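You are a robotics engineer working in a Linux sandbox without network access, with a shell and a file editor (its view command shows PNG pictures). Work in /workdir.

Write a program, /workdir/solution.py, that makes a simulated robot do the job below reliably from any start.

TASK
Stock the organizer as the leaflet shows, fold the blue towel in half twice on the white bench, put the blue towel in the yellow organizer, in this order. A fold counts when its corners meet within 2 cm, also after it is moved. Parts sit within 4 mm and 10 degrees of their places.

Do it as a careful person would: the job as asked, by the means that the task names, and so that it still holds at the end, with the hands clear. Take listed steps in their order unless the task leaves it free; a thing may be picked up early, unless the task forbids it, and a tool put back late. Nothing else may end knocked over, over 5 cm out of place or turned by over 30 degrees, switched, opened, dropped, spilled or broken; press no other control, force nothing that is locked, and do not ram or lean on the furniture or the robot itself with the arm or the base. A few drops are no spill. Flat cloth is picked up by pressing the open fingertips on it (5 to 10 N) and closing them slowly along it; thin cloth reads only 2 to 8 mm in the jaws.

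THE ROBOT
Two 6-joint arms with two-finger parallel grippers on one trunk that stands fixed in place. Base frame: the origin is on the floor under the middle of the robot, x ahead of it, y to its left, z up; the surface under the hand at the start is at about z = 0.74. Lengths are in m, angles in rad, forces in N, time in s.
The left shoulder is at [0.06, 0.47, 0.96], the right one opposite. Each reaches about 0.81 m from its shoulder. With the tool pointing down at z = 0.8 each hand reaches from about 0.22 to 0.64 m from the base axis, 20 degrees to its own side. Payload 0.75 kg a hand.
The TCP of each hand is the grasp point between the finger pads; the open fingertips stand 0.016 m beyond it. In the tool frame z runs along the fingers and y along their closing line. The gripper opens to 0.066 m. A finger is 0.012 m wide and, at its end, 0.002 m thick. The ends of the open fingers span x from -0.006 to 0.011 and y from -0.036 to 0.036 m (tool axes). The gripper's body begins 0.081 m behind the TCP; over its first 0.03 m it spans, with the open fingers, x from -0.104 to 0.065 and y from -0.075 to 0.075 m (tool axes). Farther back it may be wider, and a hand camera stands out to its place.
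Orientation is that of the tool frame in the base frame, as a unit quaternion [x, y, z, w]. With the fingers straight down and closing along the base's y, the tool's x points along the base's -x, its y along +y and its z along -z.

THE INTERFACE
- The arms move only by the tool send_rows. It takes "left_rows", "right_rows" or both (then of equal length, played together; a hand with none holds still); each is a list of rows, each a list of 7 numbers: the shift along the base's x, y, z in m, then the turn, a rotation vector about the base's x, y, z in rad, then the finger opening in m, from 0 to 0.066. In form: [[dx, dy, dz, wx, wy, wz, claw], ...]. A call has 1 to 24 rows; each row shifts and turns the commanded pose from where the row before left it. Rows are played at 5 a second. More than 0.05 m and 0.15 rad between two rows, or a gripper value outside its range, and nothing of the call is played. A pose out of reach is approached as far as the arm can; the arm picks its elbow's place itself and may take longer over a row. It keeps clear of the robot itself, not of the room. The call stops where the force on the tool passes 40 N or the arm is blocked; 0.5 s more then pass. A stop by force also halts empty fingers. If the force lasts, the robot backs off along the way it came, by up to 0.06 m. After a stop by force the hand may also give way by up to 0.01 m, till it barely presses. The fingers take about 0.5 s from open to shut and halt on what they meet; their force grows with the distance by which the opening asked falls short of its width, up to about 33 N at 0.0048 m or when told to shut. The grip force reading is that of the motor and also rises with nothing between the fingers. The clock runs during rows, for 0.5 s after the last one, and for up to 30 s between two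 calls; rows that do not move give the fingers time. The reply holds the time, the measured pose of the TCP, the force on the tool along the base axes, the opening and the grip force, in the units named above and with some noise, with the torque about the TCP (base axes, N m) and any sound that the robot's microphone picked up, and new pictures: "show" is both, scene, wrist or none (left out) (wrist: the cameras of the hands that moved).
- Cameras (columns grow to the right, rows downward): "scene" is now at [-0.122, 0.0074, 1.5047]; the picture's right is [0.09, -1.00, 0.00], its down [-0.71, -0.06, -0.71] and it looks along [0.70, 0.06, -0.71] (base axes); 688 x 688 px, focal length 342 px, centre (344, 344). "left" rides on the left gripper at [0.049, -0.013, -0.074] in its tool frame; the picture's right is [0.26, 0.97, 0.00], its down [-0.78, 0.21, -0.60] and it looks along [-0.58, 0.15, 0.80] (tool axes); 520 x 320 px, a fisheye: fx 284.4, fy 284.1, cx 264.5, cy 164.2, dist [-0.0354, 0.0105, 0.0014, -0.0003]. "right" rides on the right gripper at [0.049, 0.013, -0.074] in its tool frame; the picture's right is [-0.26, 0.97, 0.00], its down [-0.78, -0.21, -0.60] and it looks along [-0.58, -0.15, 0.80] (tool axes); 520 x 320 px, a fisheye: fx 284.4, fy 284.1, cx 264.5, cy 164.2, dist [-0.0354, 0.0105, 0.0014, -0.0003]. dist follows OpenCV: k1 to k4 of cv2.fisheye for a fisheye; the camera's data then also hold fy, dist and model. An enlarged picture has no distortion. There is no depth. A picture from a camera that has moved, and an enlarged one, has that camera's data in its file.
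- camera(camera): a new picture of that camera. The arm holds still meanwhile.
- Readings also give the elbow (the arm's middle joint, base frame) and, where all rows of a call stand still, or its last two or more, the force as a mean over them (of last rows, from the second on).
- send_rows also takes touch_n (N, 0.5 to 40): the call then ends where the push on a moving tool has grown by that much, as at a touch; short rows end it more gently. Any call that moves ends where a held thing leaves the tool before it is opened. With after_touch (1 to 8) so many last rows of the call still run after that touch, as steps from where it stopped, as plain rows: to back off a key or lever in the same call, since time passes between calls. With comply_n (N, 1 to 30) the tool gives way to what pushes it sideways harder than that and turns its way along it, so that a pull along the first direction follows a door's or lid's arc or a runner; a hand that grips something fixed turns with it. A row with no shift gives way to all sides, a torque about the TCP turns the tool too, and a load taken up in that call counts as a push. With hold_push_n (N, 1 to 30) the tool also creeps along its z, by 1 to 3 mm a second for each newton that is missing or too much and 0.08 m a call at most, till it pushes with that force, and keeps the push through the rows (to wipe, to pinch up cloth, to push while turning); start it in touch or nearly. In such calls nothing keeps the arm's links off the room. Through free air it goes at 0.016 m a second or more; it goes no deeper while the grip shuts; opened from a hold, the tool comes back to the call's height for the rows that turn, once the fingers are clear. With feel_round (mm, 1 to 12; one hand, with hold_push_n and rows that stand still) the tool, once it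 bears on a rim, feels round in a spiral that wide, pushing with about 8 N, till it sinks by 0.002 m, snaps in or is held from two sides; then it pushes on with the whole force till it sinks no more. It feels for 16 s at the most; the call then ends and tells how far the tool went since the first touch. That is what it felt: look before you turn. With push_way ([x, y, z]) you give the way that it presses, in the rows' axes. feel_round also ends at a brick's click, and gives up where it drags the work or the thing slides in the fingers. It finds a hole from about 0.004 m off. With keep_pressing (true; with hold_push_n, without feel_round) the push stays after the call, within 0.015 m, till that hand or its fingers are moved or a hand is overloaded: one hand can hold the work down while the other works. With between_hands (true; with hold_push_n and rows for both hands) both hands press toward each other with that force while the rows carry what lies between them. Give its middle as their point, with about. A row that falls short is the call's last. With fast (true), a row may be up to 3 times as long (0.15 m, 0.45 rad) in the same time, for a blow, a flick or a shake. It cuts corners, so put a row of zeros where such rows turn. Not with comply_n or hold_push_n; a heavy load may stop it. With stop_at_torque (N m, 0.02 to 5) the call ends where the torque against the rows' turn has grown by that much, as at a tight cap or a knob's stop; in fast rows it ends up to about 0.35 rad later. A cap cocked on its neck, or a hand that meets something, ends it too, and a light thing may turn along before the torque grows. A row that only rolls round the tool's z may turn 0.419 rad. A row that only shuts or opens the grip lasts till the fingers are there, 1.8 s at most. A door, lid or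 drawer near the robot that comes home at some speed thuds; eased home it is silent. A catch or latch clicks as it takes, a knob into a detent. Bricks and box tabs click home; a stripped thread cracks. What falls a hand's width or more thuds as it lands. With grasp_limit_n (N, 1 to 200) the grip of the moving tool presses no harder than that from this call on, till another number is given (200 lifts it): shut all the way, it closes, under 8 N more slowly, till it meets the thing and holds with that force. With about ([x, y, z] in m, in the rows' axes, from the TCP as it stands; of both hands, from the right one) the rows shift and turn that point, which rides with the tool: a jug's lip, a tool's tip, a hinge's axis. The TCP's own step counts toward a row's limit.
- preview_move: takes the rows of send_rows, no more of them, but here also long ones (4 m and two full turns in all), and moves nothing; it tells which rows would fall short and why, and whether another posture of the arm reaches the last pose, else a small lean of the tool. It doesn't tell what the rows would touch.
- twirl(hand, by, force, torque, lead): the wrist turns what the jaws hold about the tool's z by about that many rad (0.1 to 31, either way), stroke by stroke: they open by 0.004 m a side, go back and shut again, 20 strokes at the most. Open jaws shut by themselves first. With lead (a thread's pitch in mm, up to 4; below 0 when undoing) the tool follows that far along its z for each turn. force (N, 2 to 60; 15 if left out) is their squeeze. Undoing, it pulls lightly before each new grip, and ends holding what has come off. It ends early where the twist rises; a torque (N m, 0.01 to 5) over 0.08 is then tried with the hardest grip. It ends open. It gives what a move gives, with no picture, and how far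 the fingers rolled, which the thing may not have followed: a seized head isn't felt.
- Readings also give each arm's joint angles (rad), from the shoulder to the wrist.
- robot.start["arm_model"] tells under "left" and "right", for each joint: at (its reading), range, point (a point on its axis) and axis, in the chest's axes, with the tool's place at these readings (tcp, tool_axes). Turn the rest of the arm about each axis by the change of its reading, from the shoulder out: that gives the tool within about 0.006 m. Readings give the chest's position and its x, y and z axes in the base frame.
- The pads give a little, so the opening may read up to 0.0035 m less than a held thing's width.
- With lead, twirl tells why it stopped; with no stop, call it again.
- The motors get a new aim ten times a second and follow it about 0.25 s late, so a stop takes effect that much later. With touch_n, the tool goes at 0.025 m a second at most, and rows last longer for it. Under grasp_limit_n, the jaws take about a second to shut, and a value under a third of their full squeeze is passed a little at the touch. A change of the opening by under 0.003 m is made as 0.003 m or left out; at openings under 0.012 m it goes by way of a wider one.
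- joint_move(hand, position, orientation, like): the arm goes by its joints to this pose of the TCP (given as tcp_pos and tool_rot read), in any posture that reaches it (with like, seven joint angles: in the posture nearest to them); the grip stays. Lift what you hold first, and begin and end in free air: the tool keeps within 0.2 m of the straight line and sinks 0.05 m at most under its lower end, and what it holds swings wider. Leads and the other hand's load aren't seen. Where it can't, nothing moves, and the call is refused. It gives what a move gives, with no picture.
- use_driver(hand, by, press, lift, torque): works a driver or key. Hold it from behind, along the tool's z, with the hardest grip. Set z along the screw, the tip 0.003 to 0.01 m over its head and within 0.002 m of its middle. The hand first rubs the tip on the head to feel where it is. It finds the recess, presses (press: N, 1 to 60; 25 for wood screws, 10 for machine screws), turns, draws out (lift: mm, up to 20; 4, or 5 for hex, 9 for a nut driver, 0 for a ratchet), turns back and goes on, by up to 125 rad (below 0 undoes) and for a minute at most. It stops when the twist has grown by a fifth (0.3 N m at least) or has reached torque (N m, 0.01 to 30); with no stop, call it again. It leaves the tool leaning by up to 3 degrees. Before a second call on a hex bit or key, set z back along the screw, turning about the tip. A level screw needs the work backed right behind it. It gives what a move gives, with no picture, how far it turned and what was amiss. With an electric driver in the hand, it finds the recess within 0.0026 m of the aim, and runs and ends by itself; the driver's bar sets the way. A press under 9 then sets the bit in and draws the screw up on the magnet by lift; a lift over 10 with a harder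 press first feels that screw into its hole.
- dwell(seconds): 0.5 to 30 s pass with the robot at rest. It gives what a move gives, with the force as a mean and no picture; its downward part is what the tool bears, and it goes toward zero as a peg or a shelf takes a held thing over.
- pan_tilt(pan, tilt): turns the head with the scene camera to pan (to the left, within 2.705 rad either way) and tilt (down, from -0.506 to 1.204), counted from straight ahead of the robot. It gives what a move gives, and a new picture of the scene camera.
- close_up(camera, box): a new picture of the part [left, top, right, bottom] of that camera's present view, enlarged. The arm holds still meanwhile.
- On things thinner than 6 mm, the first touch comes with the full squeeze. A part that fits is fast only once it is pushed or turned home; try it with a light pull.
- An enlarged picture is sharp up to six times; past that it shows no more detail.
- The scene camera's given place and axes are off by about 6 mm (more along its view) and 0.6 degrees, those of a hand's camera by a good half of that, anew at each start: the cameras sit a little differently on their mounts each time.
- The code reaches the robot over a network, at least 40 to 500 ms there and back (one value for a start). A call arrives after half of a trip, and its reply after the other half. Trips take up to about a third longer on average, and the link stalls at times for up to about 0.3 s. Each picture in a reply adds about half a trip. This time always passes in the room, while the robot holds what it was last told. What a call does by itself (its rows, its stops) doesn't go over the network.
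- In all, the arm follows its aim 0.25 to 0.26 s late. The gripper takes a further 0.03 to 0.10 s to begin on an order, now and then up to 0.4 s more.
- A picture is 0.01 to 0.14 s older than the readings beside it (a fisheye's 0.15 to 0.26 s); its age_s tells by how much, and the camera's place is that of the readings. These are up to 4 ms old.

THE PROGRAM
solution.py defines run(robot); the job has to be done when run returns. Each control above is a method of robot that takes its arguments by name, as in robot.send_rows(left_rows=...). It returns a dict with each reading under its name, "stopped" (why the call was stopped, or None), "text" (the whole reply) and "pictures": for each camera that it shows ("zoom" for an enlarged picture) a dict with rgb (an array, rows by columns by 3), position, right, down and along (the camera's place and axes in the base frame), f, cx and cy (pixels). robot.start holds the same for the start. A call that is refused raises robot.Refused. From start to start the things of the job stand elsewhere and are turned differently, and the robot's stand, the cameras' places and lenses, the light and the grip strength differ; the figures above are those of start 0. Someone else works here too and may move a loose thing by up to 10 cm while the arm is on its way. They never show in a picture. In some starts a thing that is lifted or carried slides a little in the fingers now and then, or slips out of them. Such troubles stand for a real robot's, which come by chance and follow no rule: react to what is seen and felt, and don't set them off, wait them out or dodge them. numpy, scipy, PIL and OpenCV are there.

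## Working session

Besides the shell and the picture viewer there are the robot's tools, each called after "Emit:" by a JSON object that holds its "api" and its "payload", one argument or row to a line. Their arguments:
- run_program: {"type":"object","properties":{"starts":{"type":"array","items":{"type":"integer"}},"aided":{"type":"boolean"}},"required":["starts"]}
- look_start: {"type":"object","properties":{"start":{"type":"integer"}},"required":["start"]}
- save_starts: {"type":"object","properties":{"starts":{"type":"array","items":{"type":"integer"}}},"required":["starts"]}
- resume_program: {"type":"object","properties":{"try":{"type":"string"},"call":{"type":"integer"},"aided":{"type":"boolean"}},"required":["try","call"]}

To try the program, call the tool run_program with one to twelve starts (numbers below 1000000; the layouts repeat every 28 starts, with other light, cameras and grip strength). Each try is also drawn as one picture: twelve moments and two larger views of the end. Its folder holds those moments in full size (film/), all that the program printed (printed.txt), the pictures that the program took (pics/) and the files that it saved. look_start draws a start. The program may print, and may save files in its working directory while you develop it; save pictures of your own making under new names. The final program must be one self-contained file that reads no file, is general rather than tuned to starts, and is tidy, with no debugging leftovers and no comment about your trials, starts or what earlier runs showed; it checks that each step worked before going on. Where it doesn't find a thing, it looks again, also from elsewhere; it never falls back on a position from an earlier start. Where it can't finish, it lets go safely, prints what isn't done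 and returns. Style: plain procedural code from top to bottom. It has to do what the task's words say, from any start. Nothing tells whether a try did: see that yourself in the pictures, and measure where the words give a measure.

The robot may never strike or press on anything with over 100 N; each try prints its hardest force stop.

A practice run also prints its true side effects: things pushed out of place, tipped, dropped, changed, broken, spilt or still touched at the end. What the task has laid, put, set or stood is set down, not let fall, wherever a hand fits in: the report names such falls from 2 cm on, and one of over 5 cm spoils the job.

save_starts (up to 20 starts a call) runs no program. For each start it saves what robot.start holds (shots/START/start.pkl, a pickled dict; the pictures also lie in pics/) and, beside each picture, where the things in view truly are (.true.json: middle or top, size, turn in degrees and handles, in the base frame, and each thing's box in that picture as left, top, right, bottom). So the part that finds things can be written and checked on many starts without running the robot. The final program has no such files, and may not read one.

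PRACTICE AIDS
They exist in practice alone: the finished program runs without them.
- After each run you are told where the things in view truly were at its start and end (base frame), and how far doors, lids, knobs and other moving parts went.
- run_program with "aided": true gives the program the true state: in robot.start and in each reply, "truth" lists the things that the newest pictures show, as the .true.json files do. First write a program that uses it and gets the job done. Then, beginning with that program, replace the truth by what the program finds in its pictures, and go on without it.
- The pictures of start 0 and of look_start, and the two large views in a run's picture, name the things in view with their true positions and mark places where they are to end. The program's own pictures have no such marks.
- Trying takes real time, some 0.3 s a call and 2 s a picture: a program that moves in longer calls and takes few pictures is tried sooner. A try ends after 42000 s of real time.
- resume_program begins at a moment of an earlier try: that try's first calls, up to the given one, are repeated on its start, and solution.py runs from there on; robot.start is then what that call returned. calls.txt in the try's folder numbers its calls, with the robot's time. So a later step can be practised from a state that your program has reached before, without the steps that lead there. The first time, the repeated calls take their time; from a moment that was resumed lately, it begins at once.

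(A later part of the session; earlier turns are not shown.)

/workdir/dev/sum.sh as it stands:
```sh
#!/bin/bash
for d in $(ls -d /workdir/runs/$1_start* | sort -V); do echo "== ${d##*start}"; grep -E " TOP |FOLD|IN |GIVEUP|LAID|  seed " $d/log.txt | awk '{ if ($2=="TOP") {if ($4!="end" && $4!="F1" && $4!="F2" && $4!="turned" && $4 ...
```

Emit:
{"api": "run_program", "payload": {
  "starts": [1,4,6,8,9,11,13,15,20,21,24,26],
  "aided": true
}}

```text
start 1: the program ran to its end; ended at 1030 s after 523 calls; force stops 1, the hardest at 40 N; side effects: none; picture: runs/122_start1/film.png
truly, at the start (base frame, m): yellow organizer middle [0.446, -0.05, 0.755], turned -85.0 degrees; brass pipe nipple middle [0.336, -0.472, 0.759], turned 51.0 degrees; brass pipe nipple middle [0.516, -0.472, 0.765], turned -138.0 degrees; brass pipe nipple middle [0.331, -0.346, 0.772], turned -148.0 degrees; brass pipe nipple middle [0.554, -0.382, 0.778], turned -109.0 degrees; brass pipe nipple middle [0.467, -0.331, 0.784], turned -79.0 degrees; brass pipe nipple middle [0.523, -0.337, 0.791], turned -104.0 degrees; black pipe nipple middle [0.323, -0.417, 0.759], turned 140.0 degrees; black pipe nipple middle [0.461, -0.405, 0.765], turned -107.0 degrees; black pipe nipple middle [0.614, -0.409, 0.772], turned -130.0 degrees; black pipe nipple middle [0.602, -0.286, 0.778], turned -171.0 degrees; black pipe nipple middle [0.404, -0.255, 0.784], turned 164.0 degrees; black pipe nipple middle [0.399, -0.379, 0.791], turned -154.0 degrees; blue towel middle [0.504, 0.28, 0.757], its own corners [[0.467, 0.289, 0.741], [0.41, 0.219, 0.771], [0.48, 0.223, 0.769], [0.613, 0.371, 0.741]], 29% lying open; white bench top [0.595, 0.115, 0.74], turned -90.0 degrees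; yellow organizer top [0.501, -0.045, 0.744], turned -85.0 degrees
truly, at the end (base frame, m): yellow organizer middle [0.468, -0.245, 0.755], turned -84.0 degrees; brass pipe nipple middle [0.336, -0.472, 0.759], turned 51.0 degrees; brass pipe nipple middle [0.516, -0.472, 0.765], turned -138.0 degrees; brass pipe nipple middle [0.336, -0.398, 0.772], turned -150.0 degrees; brass pipe nipple middle [0.554, -0.382, 0.778], turned -109.0 degrees; brass pipe nipple middle [0.474, -0.383, 0.784], turned -77.0 degrees; brass pipe nipple middle [0.528, -0.378, 0.791], turned -102.0 degrees; black pipe nipple middle [0.322, -0.417, 0.759], turned 140.0 degrees; black pipe nipple middle [0.461, -0.405, 0.765], turned -107.0 degrees; black pipe nipple middle [0.614, -0.409, 0.772], turned -130.0 degrees; black pipe nipple middle [0.613, -0.371, 0.778], turned 179.0 degrees; black pipe nipple middle [0.424, -0.392, 0.784], turned 166.0 degrees; black pipe nipple middle [0.397, -0.395, 0.791], turned -156.0 degrees; blue towel middle [0.532, -0.251, 0.748], its own corners [[0.61, -0.181, 0.745], [0.604, -0.173, 0.752], [0.603, -0.173, 0.746], [0.605, -0.179, 0.746]], 26% lying open; yellow organizer top [0.523, -0.239, 0.744], turned -84.0 degrees; hose cap middle [0.31, -0.78, 0.748], turned -90.0 degrees

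start 4: the program ran to its end; ended at 1265 s after 642 calls; force stops 0; side effects: shop towel is still touched; picture: runs/122_start4/film.png
truly, at the start (base frame, m): yellow organizer middle [0.461, -0.116, 0.755], turned -77.0 degrees; brass pipe nipple middle [0.355, -0.426, 0.759], turned -150.0 degrees; brass pipe nipple middle [0.473, -0.485, 0.765], turned -69.0 degrees; brass pipe nipple middle [0.483, -0.543, 0.772], turned 27.0 degrees; brass pipe nipple middle [0.467, -0.326, 0.778], turned -135.0 degrees; brass pipe nipple middle [0.417, -0.4, 0.784], turned -84.0 degrees; brass pipe nipple middle [0.46, -0.404, 0.791], turned -114.0 degrees; black pipe nipple middle [0.606, -0.369, 0.759], turned -52.0 degrees; black pipe nipple middle [0.307, -0.377, 0.765], turned 61.0 degrees; black pipe nipple middle [0.297, -0.431, 0.772], turned -125.0 degrees; black pipe nipple middle [0.533, -0.572, 0.778], turned -158.0 degrees; black pipe nipple middle [0.301, -0.547, 0.784], turned -127.0 degrees; black pipe nipple middle [0.285, -0.485, 0.791], turned -60.0 degrees; blue towel middle [0.546, 0.248, 0.757], its own corners [[0.511, 0.255, 0.741], [0.455, 0.204, 0.759], [0.48, 0.204, 0.758], [0.665, 0.303, 0.741]], 30% lying open; white bench top [0.595, 0.015, 0.74], turned -90.0 degrees; yellow organizer top [0.515, -0.103, 0.744], turned -77.0 degrees
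truly, at the end (base frame, m): yellow organizer middle [0.472, -0.211, 0.755], turned -88.0 degrees; brass pipe nipple middle [0.355, -0.426, 0.759], turned -150.0 degrees; brass pipe nipple middle [0.473, -0.485, 0.765], turned -69.0 degrees; brass pipe nipple middle [0.483, -0.543, 0.772], turned 27.0 degrees; brass pipe nipple middle [0.466, -0.35, 0.778], turned -131.0 degrees; brass pipe nipple middle [0.417, -0.4, 0.784], turned -84.0 degrees; brass pipe nipple middle [0.46, -0.404, 0.791], turned -114.0 degrees; black pipe nipple middle [0.606, -0.369, 0.759], turned -52.0 degrees; black pipe nipple middle [0.307, -0.377, 0.765], turned 61.0 degrees; black pipe nipple middle [0.297, -0.431, 0.772], turned -125.0 degrees; black pipe nipple middle [0.533, -0.572, 0.778], turned -158.0 degrees; black pipe nipple middle [0.301, -0.547, 0.784], turned -127.0 degrees; black pipe nipple middle [0.285, -0.485, 0.791], turned -60.0 degrees; blue towel middle [0.372, 0.088, 0.747], its own corners [[0.307, 0.158, 0.741], [0.309, 0.151, 0.742], [0.305, 0.171, 0.756], [0.308, 0.161, 0.741]], 26% lying open; white bench top [0.595, 0.015, 0.74], turned -90.0 degrees

start 6: the program ran to its end; ended at 1261 s after 611 calls; force stops 3, the hardest at 40 N; side effects: none; picture: runs/122_start6/film.png
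truly, at the start (base frame, m): yellow organizer middle [0.545, 0.011, 0.755], turned 4.0 degrees; brass pipe nipple middle [0.48, -0.306, 0.759], turned -107.0 degrees; brass pipe nipple middle [0.571, -0.476, 0.765], turned 33.0 degrees; brass pipe nipple middle [0.42, -0.244, 0.772], turned 158.0 degrees; brass pipe nipple middle [0.664, -0.391, 0.778], turned -115.0 degrees; brass pipe nipple middle [0.544, -0.302, 0.784], turned -59.0 degrees; brass pipe nipple middle [0.573, -0.247, 0.791], turned -77.0 degrees; black pipe nipple middle [0.694, -0.209, 0.759], turned 169.0 degrees; black pipe nipple middle [0.39, -0.454, 0.765], turned 31.0 degrees; black pipe nipple middle [0.612, -0.393, 0.772], turned -93.0 degrees; black pipe nipple middle [0.657, -0.459, 0.778], turned -100.0 degrees; black pipe nipple middle [0.497, -0.37, 0.784], turned 50.0 degrees; black pipe nipple middle [0.487, -0.462, 0.791], turned -159.0 degrees; blue towel middle [0.6, 0.361, 0.758], its own corners [[0.577, 0.347, 0.741], [0.552, 0.28, 0.76], [0.653, 0.236, 0.741], [0.686, 0.464, 0.741]], 31% lying open; white bench top [0.695, 0.115, 0.74], turned -90.0 degrees; yellow organizer top [0.541, 0.066, 0.744], turned 4.0 degrees
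truly, at the end (base frame, m): yellow organizer middle [0.567, -0.224, 0.755], turned 13.0 degrees; brass pipe nipple middle [0.492, -0.421, 0.759], turned -111.0 degrees; brass pipe nipple middle [0.571, -0.476, 0.765], turned 33.0 degrees; brass pipe nipple middle [0.664, -0.391, 0.778], turned -115.0 degrees; brass pipe nipple middle [0.561, -0.405, 0.784], turned -66.0 degrees; brass pipe nipple middle [0.565, -0.432, 0.75], turned -41.0 degrees; black pipe nipple middle [0.724, -0.37, 0.759], turned 171.0 degrees; black pipe nipple middle [0.39, -0.454, 0.765], turned 31.0 degrees; black pipe nipple middle [0.619, -0.403, 0.772], turned -86.0 degrees; black pipe nipple middle [0.657, -0.459, 0.778], turned -100.0 degrees; black pipe nipple middle [0.516, -0.418, 0.784], turned 76.0 degrees; black pipe nipple middle [0.487, -0.462, 0.791], turned -159.0 degrees; blue towel middle [0.518, 0.126, 0.745], its own corners [[0.381, 0.004, 0.746], [0.343, 0.154, 0.753], [0.617, 0.309, 0.748], [0.605, 0.084, 0.752]], 67% lying open; white bench top [0.695, 0.115, 0.74], turned -90.0 degrees; yellow organizer top [0.555, -0.17, 0.744], turned 13.0 degrees; hose cap middle [0.41, -0.78, 0.748], turned -90.0 degrees

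start 8: the program ran to its end; ended at 1261 s after 654 calls; force stops 2, the hardest at 40 N; side effects: none; picture: runs/122_start8/film.png
truly, at the start (base frame, m): yellow organizer middle [0.463, 0.069, 0.755], turned -90.0 degrees; brass pipe nipple middle [0.351, -0.344, 0.759], turned -5.0 degrees; brass pipe nipple middle [0.392, -0.268, 0.765], turned 15.0 degrees; brass pipe nipple middle [0.575, -0.324, 0.772], turned -14.0 degrees; brass pipe nipple middle [0.585, -0.185, 0.778], turned -59.0 degrees; brass pipe nipple middle [0.66, -0.266, 0.784], turned -92.0 degrees; brass pipe nipple middle [0.402, -0.135, 0.791], turned -70.0 degrees; black pipe nipple middle [0.542, -0.383, 0.759], turned -26.0 degrees; black pipe nipple middle [0.44, -0.207, 0.765], turned 59.0 degrees; black pipe nipple middle [0.319, -0.215, 0.772], turned -148.0 degrees; black pipe nipple middle [0.31, -0.29, 0.778], turned -125.0 degrees; black pipe nipple middle [0.387, -0.215, 0.784], turned 111.0 degrees; black pipe nipple middle [0.578, -0.233, 0.791], turned -139.0 degrees; blue towel middle [0.55, 0.379, 0.755], its own corners [[0.518, 0.353, 0.741], [0.513, 0.286, 0.771], [0.61, 0.261, 0.741], [0.599, 0.508, 0.741]], 34% lying open; white bench top [0.595, 0.215, 0.74], turned -90.0 degrees; yellow organizer top [0.518, 0.069, 0.744], turned -90.0 degrees
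truly, at the end (base frame, m): yellow organizer middle [0.473, -0.23, 0.755], turned -88.0 degrees; brass pipe nipple middle [0.354, -0.373, 0.759], turned -6.0 degrees; brass pipe nipple middle [0.402, -0.371, 0.765], turned 14.0 degrees; brass pipe nipple middle [0.569, -0.386, 0.772], turned -36.0 degrees; brass pipe nipple middle [0.605, -0.363, 0.778], turned -54.0 degrees; brass pipe nipple middle [0.66, -0.266, 0.784], turned -92.0 degrees; brass pipe nipple middle [0.423, -0.37, 0.791], turned -77.0 degrees; black pipe nipple middle [0.542, -0.383, 0.759], turned -26.0 degrees; black pipe nipple middle [0.446, -0.372, 0.765], turned 59.0 degrees; black pipe nipple middle [0.33, -0.377, 0.772], turned -138.0 degrees; black pipe nipple middle [0.297, -0.33, 0.778], turned -162.0 degrees; black pipe nipple middle [0.378, -0.375, 0.784], turned 90.0 degrees; black pipe nipple middle [0.582, -0.366, 0.791], turned -166.0 degrees; blue towel middle [0.359, 0.105, 0.748], its own corners [[0.304, 0.16, 0.741], [0.309, 0.202, 0.741], [0.29, 0.201, 0.746], [0.297, 0.167, 0.741]], 27% lying open; white bench top [0.595, 0.215, 0.74], turned -90.0 degrees; yellow organizer top [0.528, -0.228, 0.744], turned -88.0 degrees

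start 9: the program ran to its end; ended at 1264 s after 618 calls; force stops 3, the hardest at 49 N; side effects: shop towel is still touched; picture: runs/122_start9/film.png
truly, at the start (base frame, m): yellow organizer middle [0.57, 0.001, 0.755], turned -18.0 degrees; brass pipe nipple middle [0.788, -0.383, 0.759], turned -65.0 degrees; brass pipe nipple middle [0.569, -0.362, 0.765], turned 12.0 degrees; brass pipe nipple middle [0.57, -0.409, 0.772], turned -169.0 degrees; brass pipe nipple middle [0.44, -0.252, 0.778], turned 138.0 degrees; brass pipe nipple middle [0.658, -0.392, 0.784], turned -126.0 degrees; brass pipe nipple middle [0.497, -0.302, 0.791], turned -124.0 degrees; black pipe nipple middle [0.505, -0.496, 0.759], turned -163.0 degrees; black pipe nipple middle [0.493, -0.236, 0.765], turned 21.0 degrees; black pipe nipple middle [0.426, -0.348, 0.772], turned -81.0 degrees; black pipe nipple middle [0.725, -0.25, 0.778], turned 43.0 degrees; black pipe nipple middle [0.658, -0.45, 0.784], turned 101.0 degrees; black pipe nipple middle [0.617, -0.306, 0.791], turned -48.0 degrees; blue towel middle [0.629, 0.343, 0.758], its own corners [[0.595, 0.339, 0.741], [0.569, 0.258, 0.757], [0.699, 0.232, 0.741], [0.683, 0.446, 0.741]], 30% lying open; white bench top [0.695, 0.115, 0.74], turned -90.0 degrees; yellow organizer top [0.588, 0.053, 0.744], turned -18.0 degrees
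truly, at the end (base frame, m): yellow organizer middle [0.526, -0.273, 0.755], turned 7.0 degrees; brass pipe nipple middle [0.587, -0.442, 0.765], turned -1.0 degrees; brass pipe nipple middle [0.567, -0.447, 0.772], turned 170.0 degrees; brass pipe nipple middle [0.455, -0.458, 0.778], turned 133.0 degrees; brass pipe nipple middle [0.665, -0.432, 0.784], turned -131.0 degrees; brass pipe nipple middle [0.513, -0.451, 0.791], turned -125.0 degrees; black pipe nipple middle [0.489, -0.457, 0.765], turned -25.0 degrees; black pipe nipple middle [0.431, -0.464, 0.772], turned -107.0 degrees; black pipe nipple middle [0.657, -0.454, 0.784], turned 101.0 degrees; black pipe nipple middle [0.629, -0.439, 0.791], turned -70.0 degrees; blue towel middle [0.577, 0.129, 0.747], its own corners [[0.505, 0.159, 0.741], [0.605, 0.338, 0.761], [0.423, 0.095, 0.749], [0.638, -0.022, 0.741]], 54% lying open; white bench top [0.695, 0.115, 0.74], turned -90.0 degrees; yellow organizer top [0.519, -0.218, 0.744], turned 7.0 degrees; leaflet middle [0.888, -0.129, 0.873], turned -90.0 degrees

start 11: the program ran to its end; ended at 1262 s after 610 calls; force stops 1, the hardest at 40 N; side effects: shop towel is still touched; picture: runs/122_start11/film.png
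truly, at the start (base frame, m): yellow organizer middle [0.529, -0.024, 0.755], turned -97.0 degrees; brass pipe nipple middle [0.59, -0.448, 0.759], turned 131.0 degrees; brass pipe nipple middle [0.344, -0.416, 0.765], turned -9.0 degrees; brass pipe nipple middle [0.327, -0.223, 0.772], turned -149.0 degrees; brass pipe nipple middle [0.49, -0.37, 0.778], turned 60.0 degrees; brass pipe nipple middle [0.499, -0.225, 0.784], turned -122.0 degrees; brass pipe nipple middle [0.434, -0.226, 0.791], turned -60.0 degrees; black pipe nipple middle [0.369, -0.309, 0.759], turned 32.0 degrees; black pipe nipple middle [0.61, -0.264, 0.765], turned -135.0 degrees; black pipe nipple middle [0.598, -0.327, 0.772], turned -179.0 degrees; black pipe nipple middle [0.531, -0.28, 0.778], turned -40.0 degrees; black pipe nipple middle [0.708, -0.269, 0.784], turned 95.0 degrees; black pipe nipple middle [0.419, -0.365, 0.791], turned 169.0 degrees; blue towel middle [0.582, 0.362, 0.758], its own corners [[0.538, 0.357, 0.741], [0.504, 0.295, 0.76], [0.518, 0.305, 0.762], [0.681, 0.437, 0.741]], 28% lying open; white bench top [0.645, 0.165, 0.74], turned -90.0 degrees; yellow organizer top [0.584, -0.031, 0.744], turned -97.0 degrees
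truly, at the end (base frame, m): yellow organizer middle [0.527, -0.233, 0.755], turned -85.0 degrees; brass pipe nipple middle [0.59, -0.448, 0.759], turned 131.0 degrees; brass pipe nipple middle [0.344, -0.416, 0.765], turned -9.0 degrees; brass pipe nipple middle [0.327, -0.223, 0.772], turned -149.0 degrees; brass pipe nipple middle [0.49, -0.375, 0.778], turned 60.0 degrees; brass pipe nipple middle [0.51, -0.373, 0.784], turned -141.0 degrees; brass pipe nipple middle [0.446, -0.379, 0.791], turned -55.0 degrees; black pipe nipple middle [0.376, -0.387, 0.759], turned 26.0 degrees; black pipe nipple middle [0.624, -0.366, 0.765], turned -141.0 degrees; black pipe nipple middle [0.598, -0.368, 0.772], turned 173.0 degrees; black pipe nipple middle [0.54, -0.373, 0.778], turned -49.0 degrees; black pipe nipple middle [0.42, -0.383, 0.791], turned 172.0 degrees; blue towel middle [0.506, 0.097, 0.744], its own corners [[0.573, 0.061, 0.744], [0.583, 0.274, 0.752], [0.323, 0.189, 0.749], [0.396, -0.023, 0.749]], 70% lying open; white bench top [0.645, 0.165, 0.74], turned -90.0 degrees; leaflet middle [0.851, -0.087, 0.873], turned -89.0 degrees

start 13: the program ran to its end; ended at 1109 s after 507 calls; force stops 0; side effects: none; picture: runs/122_start13/film.png
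truly, at the start (base frame, m): yellow organizer middle [0.549, 0.05, 0.755], turned -84.0 degrees; brass pipe nipple middle [0.365, -0.392, 0.759], turned 3.0 degrees; brass pipe nipple middle [0.513, -0.13, 0.765], turned 133.0 degrees; brass pipe nipple middle [0.49, -0.4, 0.772], turned 91.0 degrees; brass pipe nipple middle [0.671, -0.443, 0.778], turned -31.0 degrees; brass pipe nipple middle [0.747, -0.384, 0.784], turned -51.0 degrees; brass pipe nipple middle [0.493, -0.27, 0.791], turned -124.0 degrees; black pipe nipple middle [0.406, -0.346, 0.759], turned -92.0 degrees; black pipe nipple middle [0.545, -0.246, 0.765], turned -73.0 degrees; black pipe nipple middle [0.44, -0.393, 0.772], turned 69.0 degrees; black pipe nipple middle [0.525, -0.454, 0.778], turned -175.0 degrees; black pipe nipple middle [0.716, -0.496, 0.784], turned 145.0 degrees; black pipe nipple middle [0.569, -0.393, 0.791], turned 28.0 degrees; blue towel middle [0.618, 0.348, 0.758], its own corners [[0.585, 0.332, 0.741], [0.546, 0.269, 0.761], [0.642, 0.233, 0.741], [0.716, 0.42, 0.741]], 31% lying open; white bench top [0.695, 0.115, 0.74], turned -90.0 degrees; yellow organizer top [0.604, 0.056, 0.744], turned -84.0 degrees
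truly, at the end (base frame, m): yellow organizer middle [0.594, -0.259, 0.755], turned -71.0 degrees; brass pipe nipple middle [0.365, -0.392, 0.759], turned 3.0 degrees; brass pipe nipple middle [0.557, -0.418, 0.765], turned 87.0 degrees; brass pipe nipple middle [0.504, -0.436, 0.772], turned 85.0 degrees; brass pipe nipple middle [0.671, -0.443, 0.778], turned -31.0 degrees; brass pipe nipple middle [0.747, -0.384, 0.784], turned -51.0 degrees; brass pipe nipple middle [0.532, -0.426, 0.791], turned -144.0 degrees; black pipe nipple middle [0.406, -0.346, 0.759], turned -92.0 degrees; black pipe nipple middle [0.594, -0.408, 0.765], turned -82.0 degrees; black pipe nipple middle [0.44, -0.393, 0.772], turned 69.0 degrees; black pipe nipple middle [0.525, -0.454, 0.778], turned -175.0 degrees; black pipe nipple middle [0.716, -0.496, 0.784], turned 145.0 degrees; black pipe nipple middle [0.578, -0.428, 0.791], turned 38.0 degrees; blue towel middle [0.649, -0.247, 0.749], its own corners [[0.704, -0.154, 0.75], [0.699, -0.168, 0.747], [0.706, -0.168, 0.747], [0.705, -0.16, 0.754]], 26% lying open; white bench top [0.695, 0.115, 0.74], turned -90.0 degrees; yellow organizer top [0.646, -0.241, 0.744], turned -71.0 degrees

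start 15: the program ran to its end; ended at 1262 s after 649 calls; force stops 7, the hardest at 40 N; side effects: none; picture: runs/122_start15/film.png
truly, at the start (base frame, m): yellow organizer middle [0.47, -0.014, 0.755], turned -75.0 degrees; brass pipe nipple middle [0.551, -0.303, 0.759], turned 6.0 degrees; brass pipe nipple middle [0.296, -0.345, 0.765], turned -129.0 degrees; brass pipe nipple middle [0.457, -0.378, 0.772], turned 15.0 degrees; brass pipe nipple middle [0.376, -0.32, 0.778], turned -40.0 degrees; brass pipe nipple middle [0.66, -0.29, 0.784], turned -51.0 degrees; brass pipe nipple middle [0.487, -0.333, 0.791], turned -114.0 degrees; black pipe nipple middle [0.443, -0.446, 0.759], turned 166.0 degrees; black pipe nipple middle [0.578, -0.24, 0.765], turned -18.0 degrees; black pipe nipple middle [0.651, -0.384, 0.772], turned -66.0 degrees; black pipe nipple middle [0.5, -0.488, 0.778], turned 127.0 degrees; black pipe nipple middle [0.388, -0.419, 0.784], turned -115.0 degrees; black pipe nipple middle [0.446, -0.235, 0.791], turned -35.0 degrees; blue towel middle [0.494, 0.263, 0.758], its own corners [[0.47, 0.256, 0.741], [0.446, 0.191, 0.76], [0.535, 0.14, 0.741], [0.565, 0.403, 0.741]], 34% lying open; white bench top [0.595, 0.115, 0.74], turned -90.0 degrees; yellow organizer top [0.523, 0.0, 0.744], turned -75.0 degrees
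truly, at the end (base frame, m): yellow organizer middle [0.514, -0.234, 0.755], turned -80.0 degrees; brass pipe nipple middle [0.296, -0.345, 0.765], turned -129.0 degrees; brass pipe nipple middle [0.454, -0.402, 0.772], turned 4.0 degrees; brass pipe nipple middle [0.388, -0.396, 0.778], turned -49.0 degrees; brass pipe nipple middle [0.672, -0.35, 0.784], turned -59.0 degrees; brass pipe nipple middle [0.495, -0.379, 0.791], turned -119.0 degrees; black pipe nipple middle [0.443, -0.446, 0.759], turned 166.0 degrees; black pipe nipple middle [0.596, -0.365, 0.765], turned -22.0 degrees; black pipe nipple middle [0.651, -0.384, 0.772], turned -66.0 degrees; black pipe nipple middle [0.5, -0.488, 0.778], turned 127.0 degrees; black pipe nipple middle [0.388, -0.42, 0.784], turned -115.0 degrees; black pipe nipple middle [0.47, -0.386, 0.791], turned -29.0 degrees; blue towel middle [0.5, 0.122, 0.745], its own corners [[0.408, -0.028, 0.741], [0.558, 0.04, 0.754], [0.576, 0.272, 0.761], [0.359, 0.211, 0.743]], 61% lying open; white bench top [0.595, 0.115, 0.74], turned -90.0 degrees; hose cap middle [0.31, -0.78, 0.748], turned -90.0 degrees; hose cap middle [0.4, -0.775, 0.748], turned -90.0 degrees

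start 20: the program ran to its end; ended at 1265 s after 712 calls; force stops 1, the hardest at 40 N; side effects: shop towel is still touched; picture: runs/122_start20/film.png
truly, at the start (base frame, m): yellow organizer middle [0.528, -0.062, 0.755], turned -108.0 degrees; brass pipe nipple middle [0.7, -0.284, 0.759], turned -23.0 degrees; brass pipe nipple middle [0.623, -0.521, 0.765], turned -169.0 degrees; brass pipe nipple middle [0.366, -0.451, 0.772], turned -152.0 degrees; brass pipe nipple middle [0.64, -0.463, 0.778], turned -77.0 degrees; brass pipe nipple middle [0.44, -0.47, 0.784], turned -124.0 degrees; brass pipe nipple middle [0.4, -0.306, 0.791], turned -71.0 degrees; black pipe nipple middle [0.578, -0.41, 0.759], turned -61.0 degrees; black pipe nipple middle [0.617, -0.296, 0.765], turned 142.0 degrees; black pipe nipple middle [0.423, -0.402, 0.772], turned 28.0 degrees; black pipe nipple middle [0.478, -0.412, 0.778], turned 140.0 degrees; black pipe nipple middle [0.705, -0.344, 0.784], turned -27.0 degrees; black pipe nipple middle [0.474, -0.338, 0.791], turned -88.0 degrees; blue towel middle [0.533, 0.317, 0.758], its own corners [[0.507, 0.297, 0.741], [0.494, 0.219, 0.761], [0.514, 0.234, 0.759], [0.599, 0.449, 0.741]], 29% lying open; white bench top [0.645, 0.065, 0.74], turned -90.0 degrees; yellow organizer top [0.58, -0.079, 0.744], turned -108.0 degrees
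truly, at the end (base frame, m): yellow organizer middle [0.495, -0.221, 0.755], turned -97.0 degrees; brass pipe nipple middle [0.623, -0.521, 0.765], turned -169.0 degrees; brass pipe nipple middle [0.366, -0.451, 0.772], turned -152.0 degrees; brass pipe nipple middle [0.64, -0.463, 0.778], turned -77.0 degrees; brass pipe nipple middle [0.44, -0.47, 0.784], turned -124.0 degrees; brass pipe nipple middle [0.396, -0.348, 0.791], turned -74.0 degrees; black pipe nipple middle [0.578, -0.41, 0.759], turned -61.0 degrees; black pipe nipple middle [0.608, -0.377, 0.765], turned 132.0 degrees; black pipe nipple middle [0.423, -0.402, 0.772], turned 28.0 degrees; black pipe nipple middle [0.472, -0.361, 0.791], turned -86.0 degrees; blue towel middle [0.429, 0.076, 0.744], its own corners [[0.559, 0.148, 0.747], [0.318, 0.165, 0.743], [0.307, 0.163, 0.741], [0.557, 0.147, 0.744]], 44% lying open; white bench top [0.645, 0.065, 0.74], turned -90.0 degrees; yellow organizer top [0.55, -0.227, 0.744], turned -97.0 degrees

start 21: the program ran to its end; ended at 1259 s after 655 calls; force stops 0; side effects: shop towel is still touched; picture: runs/122_start21/film.png
truly, at the start (base frame, m): yellow organizer middle [0.551, 0.069, 0.755], turned -87.0 degrees; brass pipe nipple middle [0.459, -0.17, 0.759], turned 138.0 degrees; brass pipe nipple middle [0.537, -0.349, 0.765], turned 120.0 degrees; brass pipe nipple middle [0.504, -0.218, 0.772], turned 123.0 degrees; brass pipe nipple middle [0.396, -0.277, 0.778], turned 5.0 degrees; brass pipe nipple middle [0.624, -0.3, 0.784], turned -90.0 degrees; brass pipe nipple middle [0.6, -0.208, 0.791], turned -80.0 degrees; black pipe nipple middle [0.713, -0.266, 0.759], turned 172.0 degrees; black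 pipe nipple middle [0.656, -0.213, 0.765], turned -73.0 degrees; black pipe nipple middle [0.634, -0.15, 0.772], turned 49.0 degrees; black pipe nipple middle [0.603, -0.356, 0.778], turned -128.0 degrees; black pipe nipple middle [0.496, -0.281, 0.784], turned -35.0 degrees; black pipe nipple middle [0.436, -0.335, 0.791], turned 64.0 degrees; blue towel middle [0.541, 0.403, 0.767], its own corners [[0.524, 0.402, 0.741], [0.476, 0.335, 0.762], [0.484, 0.338, 0.763], [0.579, 0.498, 0.741]], 19% lying open; white bench top [0.695, 0.215, 0.74], turned -90.0 degrees; yellow organizer top [0.606, 0.073, 0.744], turned -87.0 degrees
truly, at the end (base frame, m): yellow organizer middle [0.541, -0.246, 0.755], turned -78.0 degrees; brass pipe nipple middle [0.485, -0.401, 0.759], turned 108.0 degrees; brass pipe nipple middle [0.553, -0.386, 0.765], turned 134.0 degrees; brass pipe nipple middle [0.532, -0.39, 0.772], turned 121.0 degrees; brass pipe nipple middle [0.419, -0.415, 0.778], turned -10.0 degrees; brass pipe nipple middle [0.64, -0.366, 0.784], turned -89.0 degrees; brass pipe nipple middle [0.62, -0.371, 0.791], turned -118.0 degrees; black pipe nipple middle [0.663, -0.364, 0.772], turned 40.0 degrees; black pipe nipple middle [0.598, -0.38, 0.778], turned -147.0 degrees; black pipe nipple middle [0.51, -0.398, 0.784], turned -67.0 degrees; black pipe nipple middle [0.451, -0.411, 0.791], turned 54.0 degrees; blue towel middle [0.369, 0.155, 0.989], its own corners [[0.37, 0.12, 0.868], [0.364, -0.024, 1.098], [0.295, 0.175, 0.844], [0.378, 0.315, 1.084]], 30% lying open; white bench top [0.695, 0.215, 0.74], turned -90.0 degrees; yellow organizer top [0.595, -0.235, 0.744], turned -78.0 degrees

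start 24: the program ran to its end; ended at 1159 s after 598 calls; force stops 1, the hardest at 40 N; side effects: none; picture: runs/122_start24/film.png
truly, at the start (base frame, m): yellow organizer middle [0.429, -0.008, 0.755], turned -86.0 degrees; brass pipe nipple middle [0.32, -0.368, 0.759], turned -78.0 degrees; brass pipe nipple middle [0.329, -0.413, 0.765], turned 70.0 degrees; brass pipe nipple middle [0.268, -0.325, 0.772], turned -122.0 degrees; brass pipe nipple middle [0.41, -0.272, 0.778], turned -138.0 degrees; brass pipe nipple middle [0.51, -0.363, 0.784], turned -56.0 degrees; brass pipe nipple middle [0.334, -0.273, 0.791], turned -104.0 degrees; black pipe nipple middle [0.356, -0.465, 0.759], turned -126.0 degrees; black pipe nipple middle [0.385, -0.405, 0.765], turned 13.0 degrees; black pipe nipple middle [0.411, -0.21, 0.772], turned 101.0 degrees; black pipe nipple middle [0.572, -0.377, 0.778], turned -107.0 degrees; black pipe nipple middle [0.294, -0.224, 0.784], turned -126.0 degrees; black pipe nipple middle [0.586, -0.214, 0.791], turned -108.0 degrees; blue towel middle [0.409, 0.237, 0.755], its own corners [[0.368, 0.234, 0.741], [0.315, 0.178, 0.764], [0.418, 0.12, 0.742], [0.54, 0.298, 0.741]], 35% lying open; white bench top [0.545, 0.065, 0.74], turned -90.0 degrees; yellow organizer top [0.484, -0.004, 0.744], turned -86.0 degrees
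truly, at the end (base frame, m): yellow organizer middle [0.44, -0.234, 0.755], turned -92.0 degrees; brass pipe nipple middle [0.315, -0.375, 0.759], turned -89.0 degrees; brass pipe nipple middle [0.329, -0.413, 0.765], turned 70.0 degrees; brass pipe nipple middle [0.261, -0.336, 0.772], turned -137.0 degrees; brass pipe nipple middle [0.396, -0.372, 0.778], turned -160.0 degrees; brass pipe nipple middle [0.509, -0.375, 0.784], turned -58.0 degrees; black pipe nipple middle [0.356, -0.465, 0.759], turned -126.0 degrees; black pipe nipple middle [0.385, -0.405, 0.765], turned 13.0 degrees; black pipe nipple middle [0.42, -0.375, 0.772], turned 101.0 degrees; black pipe nipple middle [0.569, -0.381, 0.778], turned -111.0 degrees; black pipe nipple middle [0.292, -0.371, 0.784], turned -121.0 degrees; black pipe nipple middle [0.595, -0.38, 0.791], turned -104.0 degrees; blue towel middle [0.48, -0.247, 0.751], its own corners [[0.56, -0.175, 0.746], [0.522, -0.177, 0.747], [0.561, -0.174, 0.756], [0.543, -0.209, 0.746]], 26% lying open; yellow organizer top [0.495, -0.236, 0.744], turned -92.0 degrees; hose cap middle [0.26, -0.83, 0.748], turned -90.0 degrees; hose cap middle [0.35, -0.825, 0.748], turned -90.0 degrees

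start 26: the program ran to its end; ended at 1264 s after 652 calls; force stops 6, the hardest at 40 N; side effects: shop towel is still touched; picture: runs/122_start26/film.png
truly, at the start (base frame, m): yellow organizer middle [0.471, -0.039, 0.755], turned -73.0 degrees; brass pipe nipple middle [0.607, -0.417, 0.759], turned 53.0 degrees; brass pipe nipple middle [0.547, -0.349, 0.765], turned 119.0 degrees; brass pipe nipple middle [0.544, -0.27, 0.772], turned 22.0 degrees; brass pipe nipple middle [0.391, -0.406, 0.778], turned -158.0 degrees; brass pipe nipple middle [0.553, -0.421, 0.784], turned -71.0 degrees; brass pipe nipple middle [0.501, -0.288, 0.791], turned -102.0 degrees; black pipe nipple middle [0.361, -0.276, 0.759], turned 28.0 degrees; black pipe nipple middle [0.312, -0.326, 0.765], turned 8.0 degrees; black pipe nipple middle [0.38, -0.465, 0.772], turned -180.0 degrees; black pipe nipple middle [0.467, -0.408, 0.778], turned 52.0 degrees; black pipe nipple middle [0.368, -0.345, 0.784], turned -178.0 degrees; black pipe nipple middle [0.634, -0.367, 0.791], turned 70.0 degrees; blue towel middle [0.507, 0.278, 0.757], its own corners [[0.472, 0.277, 0.741], [0.467, 0.192, 0.77], [0.558, 0.194, 0.741], [0.605, 0.395, 0.741]], 32% lying open; white bench top [0.595, 0.115, 0.74], turned -90.0 degrees; yellow organizer top [0.523, -0.022, 0.744], turned -73.0 degrees
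truly, at the end (base frame, m): yellow organizer middle [0.497, -0.243, 0.755], turned -84.0 degrees; brass pipe nipple middle [0.607, -0.417, 0.759], turned 53.0 degrees; brass pipe nipple middle [0.542, -0.382, 0.765], turned 88.0 degrees; brass pipe nipple middle [0.562, -0.375, 0.772], turned 10.0 degrees; brass pipe nipple middle [0.395, -0.412, 0.778], turned -150.0 degrees; brass pipe nipple middle [0.553, -0.421, 0.784], turned -71.0 degrees; brass pipe nipple middle [0.512, -0.38, 0.791], turned -118.0 degrees; black pipe nipple middle [0.372, -0.399, 0.759], turned 16.0 degrees; black pipe nipple middle [0.312, -0.326, 0.765], turned 8.0 degrees; black pipe nipple middle [0.467, -0.408, 0.778], turned 52.0 degrees; black pipe nipple middle [0.373, -0.425, 0.784], turned 173.0 degrees; black pipe nipple middle [0.635, -0.369, 0.791], turned 70.0 degrees; blue towel middle [0.489, 0.205, 0.743], its own corners [[0.551, 0.022, 0.745], [0.357, 0.19, 0.76], [0.557, 0.425, 0.762], [0.367, 0.225, 0.741]], 52% lying open; white bench top [0.595, 0.115, 0.74], turned -90.0 degrees; yellow organizer top [0.551, -0.237, 0.744], turned -84.0 degrees; leaflet middle [0.792, -0.157, 0.873], turned -92.0 degrees
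```

```bash
cd /workdir; bash dev/sum.sh 122; cat dev/tops.py dev/mm.py
```

```text
== 1
0:drag0.00@39 1:pair0.26@78 2:laid@123 3:pair0.77@135 4:laid@182 6:laid@235 7:fold@248 L1-/[9] [F1 True] seed0.0502] seed0.0023] L2-/13 [F2 12 True] 11:staged@383 [IN True True 26] 14:hang0.00@430 16:hang0.00@467 19:laid@577 20:fold@592 L1-/[9] [F1 True] seed0.0502] seed0.0019] L2-/231 [F2 238 False] 24:hang0.00@714 27:laid@840 28:fold@860 L1-/[10] [F1 True] seed0.0502] seed0.0053] L2-/12 [F2 12 True] 32:staged@997 [IN True True 12] 
== 4
0:drag0.00@25 1:drag0.18@61 2:pair0.24@91 3:laid@138 5:laid@177 6:fold@184 L1-/[10] [F1 True] seed0.0496] seed0.0034] L2-/8 [F2 9 True] 10:staged@319 [IN True True 7] 12:hang0.00@349 14:hang0.00@388 16:laid@446 17:hang0.08@458 20:laid@573 21:pair0.66@588 22:laid@638 23:pair0.42@652 24:laid@697 25:pair0.87@711 26:laid@761 27:pair0.65@776 28:laid@820 29:fold@834 L1-/[118] [F1 False] 31:pair0.73@876 32:laid@920 34:laid@987 35:hang0.09@997 38:laid@1110 39:fold@1126 L1-/[9] [F1 True] seed0.0498] seed0.0033] L2-/23 [F2 26 False] 43:hang0.00@1247 [GIVEUP time limit ] 
== 6
0:drag0.00@41 1:pair0.29@77 2:laid@130 3:pull0.00@156 4:fold@160 L1-/[6] [F1 True] seed0.05] seed0.005] L2-/8 [F2 13 True] 8:staged@308 [IN False False 71] 17:hang0.00@396 19:hang0.00@435 22:laid@537 23:pair0.37@553 24:laid@601 25:hang0.11@616 28:laid@731 29:pull0.20@762 30:pull0.19@778 31:drag0.00@783 32:pair0.61@812 33:pair0.28@832 34:pair0.13@853 35:laid@918 36:pull0.00@942 37:fold@946 L1-/[20] [F1 False] 39:pair0.64@991 40:laid@1034 41:hang0.00@1041 44:laid@1154 45:pull0.00@1182 46:pull0.00@1198 47:drag0.00@1203 48:drag0.00@1228 49:pair0.12@1258 [GIVEUP time limit ] 
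== 8
0:drag0.00@53 1:pair0.33@96 2:laid@145 3:fold@158 L1-/[6] [F1 True] seed0.0497] seed0.0039] L2-/11 [F2 12 True] 7:staged@285 [IN True True 9] 9:hang0.00@313 11:hang0.07@374 13:laid@431 14:hang0.04@444 17:laid@550 18:pair0.92@564 19:laid@612 20:fold@623 L1-/[14] [F1 True] seed0.0499] seed0.0047] L2-/20 [F2 20 True] 24:staged@756 [IN True True 18] 26:hang0.00@784 28:hang0.00@817 30:hang0.00@859 32:hang0.00@897 35:laid@1000 36:fold@1012 L1-/[42] [F1 False] 38:pair0.60@1057 39:laid@1117 40:fold@1131 L1-/[11] [F1 True] seed0.0499] seed0.0023] L2-/39 [F2 40 False] 44:hang0.00@1241 [GIVEUP time limit ] 
== 9
0:drag0.00@44 1:pair0.40@82 2:laid@131 4:laid@197 5:pull0.00@230 6:pair0.75@234 7:laid@279 8:pull0.00@306 9:pull0.00@322 10:pair0.55@326 11:laid@376 12:pull0.00@401 13:drag0.00@405 14:hang0.00@436 17:laid@543 18:drag0.21@554 19:drag0.00@583 20:pull0.00@626 21:hang0.00@629 24:laid@743 25:pull0.00@770 26:pair0.37@774 27:laid@822 28:pull0.00@848 29:pull0.00@863 30:drag0.00@867 31:drag0.00@892 32:hang0.00@921 38:laid@1160 39:hang0.09@1174 [GIVEUP time limit ] 
== 11
0:drag0.00@28 1:pair0.56@59 2:laid@107 4:laid@153 5:pair0.33@167 6:laid@220 8:laid@297 9:pair0.32@308 10:laid@354 11:fold@368 L1-/[8] [F1 True] seed0.0498] seed0.0061] L2-/13 [F2 13 False] 15:hang0.00@489 18:laid@625 19:fold@640 L1-/[15] [F1 True] seed0.0498] seed0.0027] L2-/16 [F2 16 False] 23:hang0.00@761 26:laid@874 27:drag0.18@894 28:drag0.00@924 29:pair0.36@955 30:laid@1027 32:laid@1073 33:drag0.00@1086 34:drag0.00@1121 35:hang0.18@1152 38:laid@1257 [GIVEUP time limit ] 
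== 13
0:drag0.00@55 1:pair0.21@91 2:laid@144 3:drag0.00@159 4:drag0.00@191 5:pair0.19@221 6:hang0.08@242 8:hang0.00@302 10:hang0.14@342 12:hang0.15@386 14:hang0.00@432 16:hang0.03@476 18:hang0.00@523 21:laid@633 22:fold@648 L1-/[39] [F1 False] 24:pair0.84@690 25:laid@763 26:drag0.00@774 27:pull0.00@817 28:pair0.39@821 29:laid@866 31:laid@910 32:fold@929 L1-/[10] [F1 True] seed0.0501] seed0.0045] L2-/16 [F2 18 True] 36:staged@1072 [IN True True 15] 
== 15
0:drag0.00@50 1:pair0.45@85 2:laid@133 6:laid@234 7:hang0.00@246 10:laid@352 11:pair0.58@364 12:laid@410 13:fold@425 L1-/[8] [F1 True] seed0.0496] seed0.0037] L2-/11 [F2 11 True] 17:staged@548 [IN True True 11] 19:hang0.00@576 21:hang0.00@623 23:hang0.00@655 25:hang0.00@694 27:hang0.09@728 29:hang0.18@768 31:hang0.24@807 33:hang0.07@840 35:hang0.06@878 37:hang0.25@916 39:hang0.22@957 41:laid@1014 42:hang0.15@1025 46:laid@1181 47:pair0.31@1193 48:laid@1241 49:pair0.49@1259 [GIVEUP time limit ] 
== 20
0:drag0.00@25 1:pair0.22@56 2:laid@102 3:fold@113 L1-/[9] [F1 True] seed0.0506] seed0.0022] L2-/183 [F2 184 False] 7:hang0.00@221 10:laid@338 11:pull0.00@363 12:pair0.51@368 13:laid@411 14:fold@423 L1-/[12] [F1 True] seed0.0496] seed0.0045] L2-/233 [F2 233 False] 18:hang0.00@536 21:laid@648 22:pull0.00@671 23:fold@674 L1-/[20] [F1 False] 25:pair0.73@715 26:laid@770 27:fold@783 L1-/[18] [F1 False] 29:pair0.44@820 30:laid@856 31:fold@864 L1-/[15] [F1 True] seed0.0506] seed0.0018] L2-/38 [F2 38 False] 35:hang0.00@968 37:hang0.00@997 39:laid@1044 40:hang0.16@1056 44:laid@1164 45:fold@1177 L1-/[13] [F1 True] seed0.0506] [GIVEUP time limit ] 
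== 21
0:drag0.00@54 1:pair0.25@86 2:drag0.07@148 3:drag0.00@173 4:pair0.12@204 5:laid@243 6:pull0.00@267 7:pull0.00@281 8:pair0.56@286 9:laid@330 10:pull0.00@354 11:pair0.79@359 12:laid@404 13:pull0.00@428 14:pull0.00@442 15:hang0.39@446 18:laid@561 19:pair0.77@576 20:laid@618 21:pair0.93@634 22:laid@678 26:laid@769 27:pull0.00@792 28:pair0.93@796 29:laid@844 30:pull0.00@868 31:fold@871 L1-/[4] [F1 True] seed0.0496] seed0.0072] L2-/63 [F2 62 False] 35:hang0.00@980 37:laid@1060 38:pair0.31@1073 39:laid@1124 40:pull0.13@1150 41:drag0.11@1153 42:drag0.00@1188 43:hang0.00@1214 [GIVEUP time limit ] 
== 24
0:pull0.20@41 1:pull0.30@59 2:pair0.64@63 3:laid@138 7:laid@280 8:fold@296 L1-/[13] [F1 True] seed0.0496] seed0.0076] L2-/44 [F2 44 True] 12:staged@430 [IN True True 14] 14:hang0.00@460 16:hang0.07@500 19:laid@608 20:fold@624 L1-/[17] [F1 False] 22:pair0.64@666 23:laid@736 24:fold@749 L1-/[22] [F1 False] 26:hang0.00@792 29:laid@906 30:pair0.49@922 31:laid@972 32:fold@983 L1-/[15] [F1 True] seed0.0498] seed0.0029] L2-/53 [F2 53 True] 36:staged@1121 [IN True True 40] 
== 26
0:drag0.00@38 1:pair0.26@72 2:laid@114 3:pair0.32@130 4:laid@176 5:pair0.91@188 6:laid@237 7:pair0.28@251 8:laid@293 9:hang0.15@303 11:hang0.09@345 13:laid@406 14:hang0.08@418 18:laid@559 19:fold@571 L1-/[14] [F1 True] seed0.0505] seed0.0019] L2-/37 [F2 37 False] 23:hang0.00@683 25:hang0.00@742 28:laid@842 29:fold@857 L1-/[15] [F1 False] 31:pair0.51@899 32:laid@966 33:drag0.24@981 34:pair0.39@1010 35:laid@1052 36:fold@1063 L1-/[12] [F1 True] seed0.0505] seed0.0019] L2-/35 [F2 34 False] 40:hang0.00@1177 [GIVEUP time limit ] 
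import sys,glob,cv2,numpy as np
# tops.py run size cols start:first-last ...
run,size,mc=sys.argv[1],int(sys.argv[2]),int(sys.argv[3]); rows=[]
for spec in sys.argv[4:]:
    s,*r=spec.split(':'); F=sorted(glob.glob(f'runs/{run}_start{s}/top*.png'))
    if r: a,b=map(int,r[0].split('-')); F=F[a:b+1]
    ims=[cv2.putText(cv2.resize(cv2.imread(f),(size,size),interpolation=cv2.INTER_AREA),s+'.'+f[-6:-4],(int(size*.13),int(size*.26)),0,0.45,(0,0,200),1) for f in F]
    rows+=[i[int(size*.2):int(size*.98),int(size*.12):int(size*.98)] if len(r) else i for i in ims]
rows=[rows[i:i+mc] for i in range(0,len(rows),mc)]
n=max(map(len,rows))
cv2.imwrite('view/a.png',np.vstack([np.hstack(r+[r[0]*0]*(n-len(r))) for r in rows]))
import os
# mm.py RUN cols size pattern... : montage of raw dumps, e.g. 0:hang_s 4:half:1
import sys,glob,pickle,cv2,numpy as np
sys.path.insert(0,'/workdir/dev')
exec(open('/workdir/dev/p1_core.py').read())
run,cols,size=sys.argv[1],int(sys.argv[2]),int(sys.argv[3]); ims=[]
for spec in sys.argv[4:]:
    s,tag,*k=spec.split(':'); F=sorted(glob.glob(f'/workdir/runs/{run}_start{s}/w*_{tag}.pkl')) if not tag.isdigit() else [f'/workdir/runs/{run}_start{s}/top{int(tag):02d}.pkl']
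    for i,f in enumerate(F):
        if k and str(i) not in k[0].split(','): continue
        D=pickle.load(open(f,'rb')); c=D['cam']; im=c['rgb'][...,::-1].copy(); sc=size/max(im.shape[:2])
        im=cv2.resize(im,None,fx=sc,fy=sc,interpolation=cv2.INTER_AREA)
        if D.get('tc') is not None:
            for j,p in enumerate(D['tc']):
                u=tuple(int(v) for v in project(c,p)*sc); cv2.circle(im,u,2,(0,0,255),1); cv2.putText(im,str(j),(u[0]+3,u[1]),0,0.4,(0,0,255),1)
        cv2.putText(im,f'{s} {tag} {i}',(3,14),0,0.5,(0,255,0),1); ims.append(im)
H=max(i.shape[0] for i in ims); ims=[cv2.copyMakeBorder(i,0,H-i.shape[0],0,size-i.shape[1],0) for i in ims]
ims+=[ims[0]*0]*(-len(ims)%cols)
cv2.imwrite('/workdir/view/a.png',np.vstack([np.hstack(ims[i:i+cols]) for i in range(0,len(ims),cols)]))
```

```bash
cd /workdir; python3 dev/tops.py 122 250 8 15:19-42 13:5-20; awk '$1>570 && $1<730' runs/122_start15/log.txt | cut -c1-170
```

```text
576 TOP 18 T 0.26 [633, -175, 745, 635, -170, 751, 635, -165, 750, 631, -171, 746]
576 PUT 1-0[2,5,6] 2-0[2,10,5] 3-0[-2,4,1] 1-2[0,-5,1] 1-3[4,1,5] 2-3[4,6,4] (array([ 0.5657, -0.2539]), 0.17784161865711212, 0.15583403408527374, np.float64(0.1059313103
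576    stack 2 [0.002 0.005]
576 IN True True MAX 11
576 LOOK area 0.26
576 TOP 19 hang 0.00 0.26 [633, -175, 745, 635, -170, 751, 635, -165, 750, 631, -171, 746]
576    pinch right effort 0.38 c0[-5,-3,3]
584     down ([5, 3, 4], [8, -20, 5])
588     rubbed ([625, -178, 747], 0.0)
589     closed ('right', 0.0, 'c3[9,7,-2]')
594    pinch right effort 0.40 c0[-4,-2,3]
598     down ([6, 3, 7], [13, -15, -3])
603     rubbed ([631, -173, 743], 0.0034)
604     closed ('right', 0.0031, 'c0[6,5,2]')
613 TOP 20 end 0.15 [442, -90, 741, 371, -55, 948, 375, -53, 946, 364, -66, 945]
623 LOOK area 0.21
623 TOP 21 hang 0.00 0.25 [457, -107, 741, 475, 80, 755, 461, 89, 745, 451, 63, 746]
623    pinch left effort 0.34 c0[11,-58,-1]
631     down ([0, -3, -1], [-10, -7, 1])
635     rubbed ([434, -36, 741], 0.0041)
636     closed ('left', 0.0041, 'c0[54,-63,0]')
644 TOP 22 end 0.11 [359, 261, 833, 382, 254, 883, 373, 266, 838, 354, 287, 866]
655 LOOK area 0.16
655 TOP 23 hang 0.00 0.21 [429, 286, 741, 442, 430, 741, 456, 378, 741, 411, 376, 742]
660    nip left seen [-2, -2] effort 0.00 c0[107,-20,-1]
662     down ([3, -1, 1], [-5, -15, 4])
670     rubbed ([336, 305, 744], 0.0065)
671     closed ('left', 0.0027, 'c0[83,-33,-10]')
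680 TOP 24 end 0.12 [319, 217, 743, 316, 286, 759, 319, 255, 755, 319, 203, 753]
694 LOOK area 0.21
694 TOP 25 hang 0.00 0.23 [319, 198, 743, 307, 290, 741, 290, 262, 752, 322, 208, 742]
699    nip left seen [-1, 1] effort 0.00 c0[-9,9,1]
701     down ([1, -2, -1], [-3, -7, 7])
704     rubbed ([335, 194, 742], 0.002)
705     closed ('left', 0.002, 'c3[-8,3,4]')
714 TOP 26 end 0.22 [298, 177, 741, 416, 136, 746, 308, 230, 753, 347, 255, 945]
728 LOOK area 0.27
728 TOP 27 hang 0.09 0.29 [297, 193, 745, 416, 137, 747, 314, 238, 741, 432, 344, 760]
```

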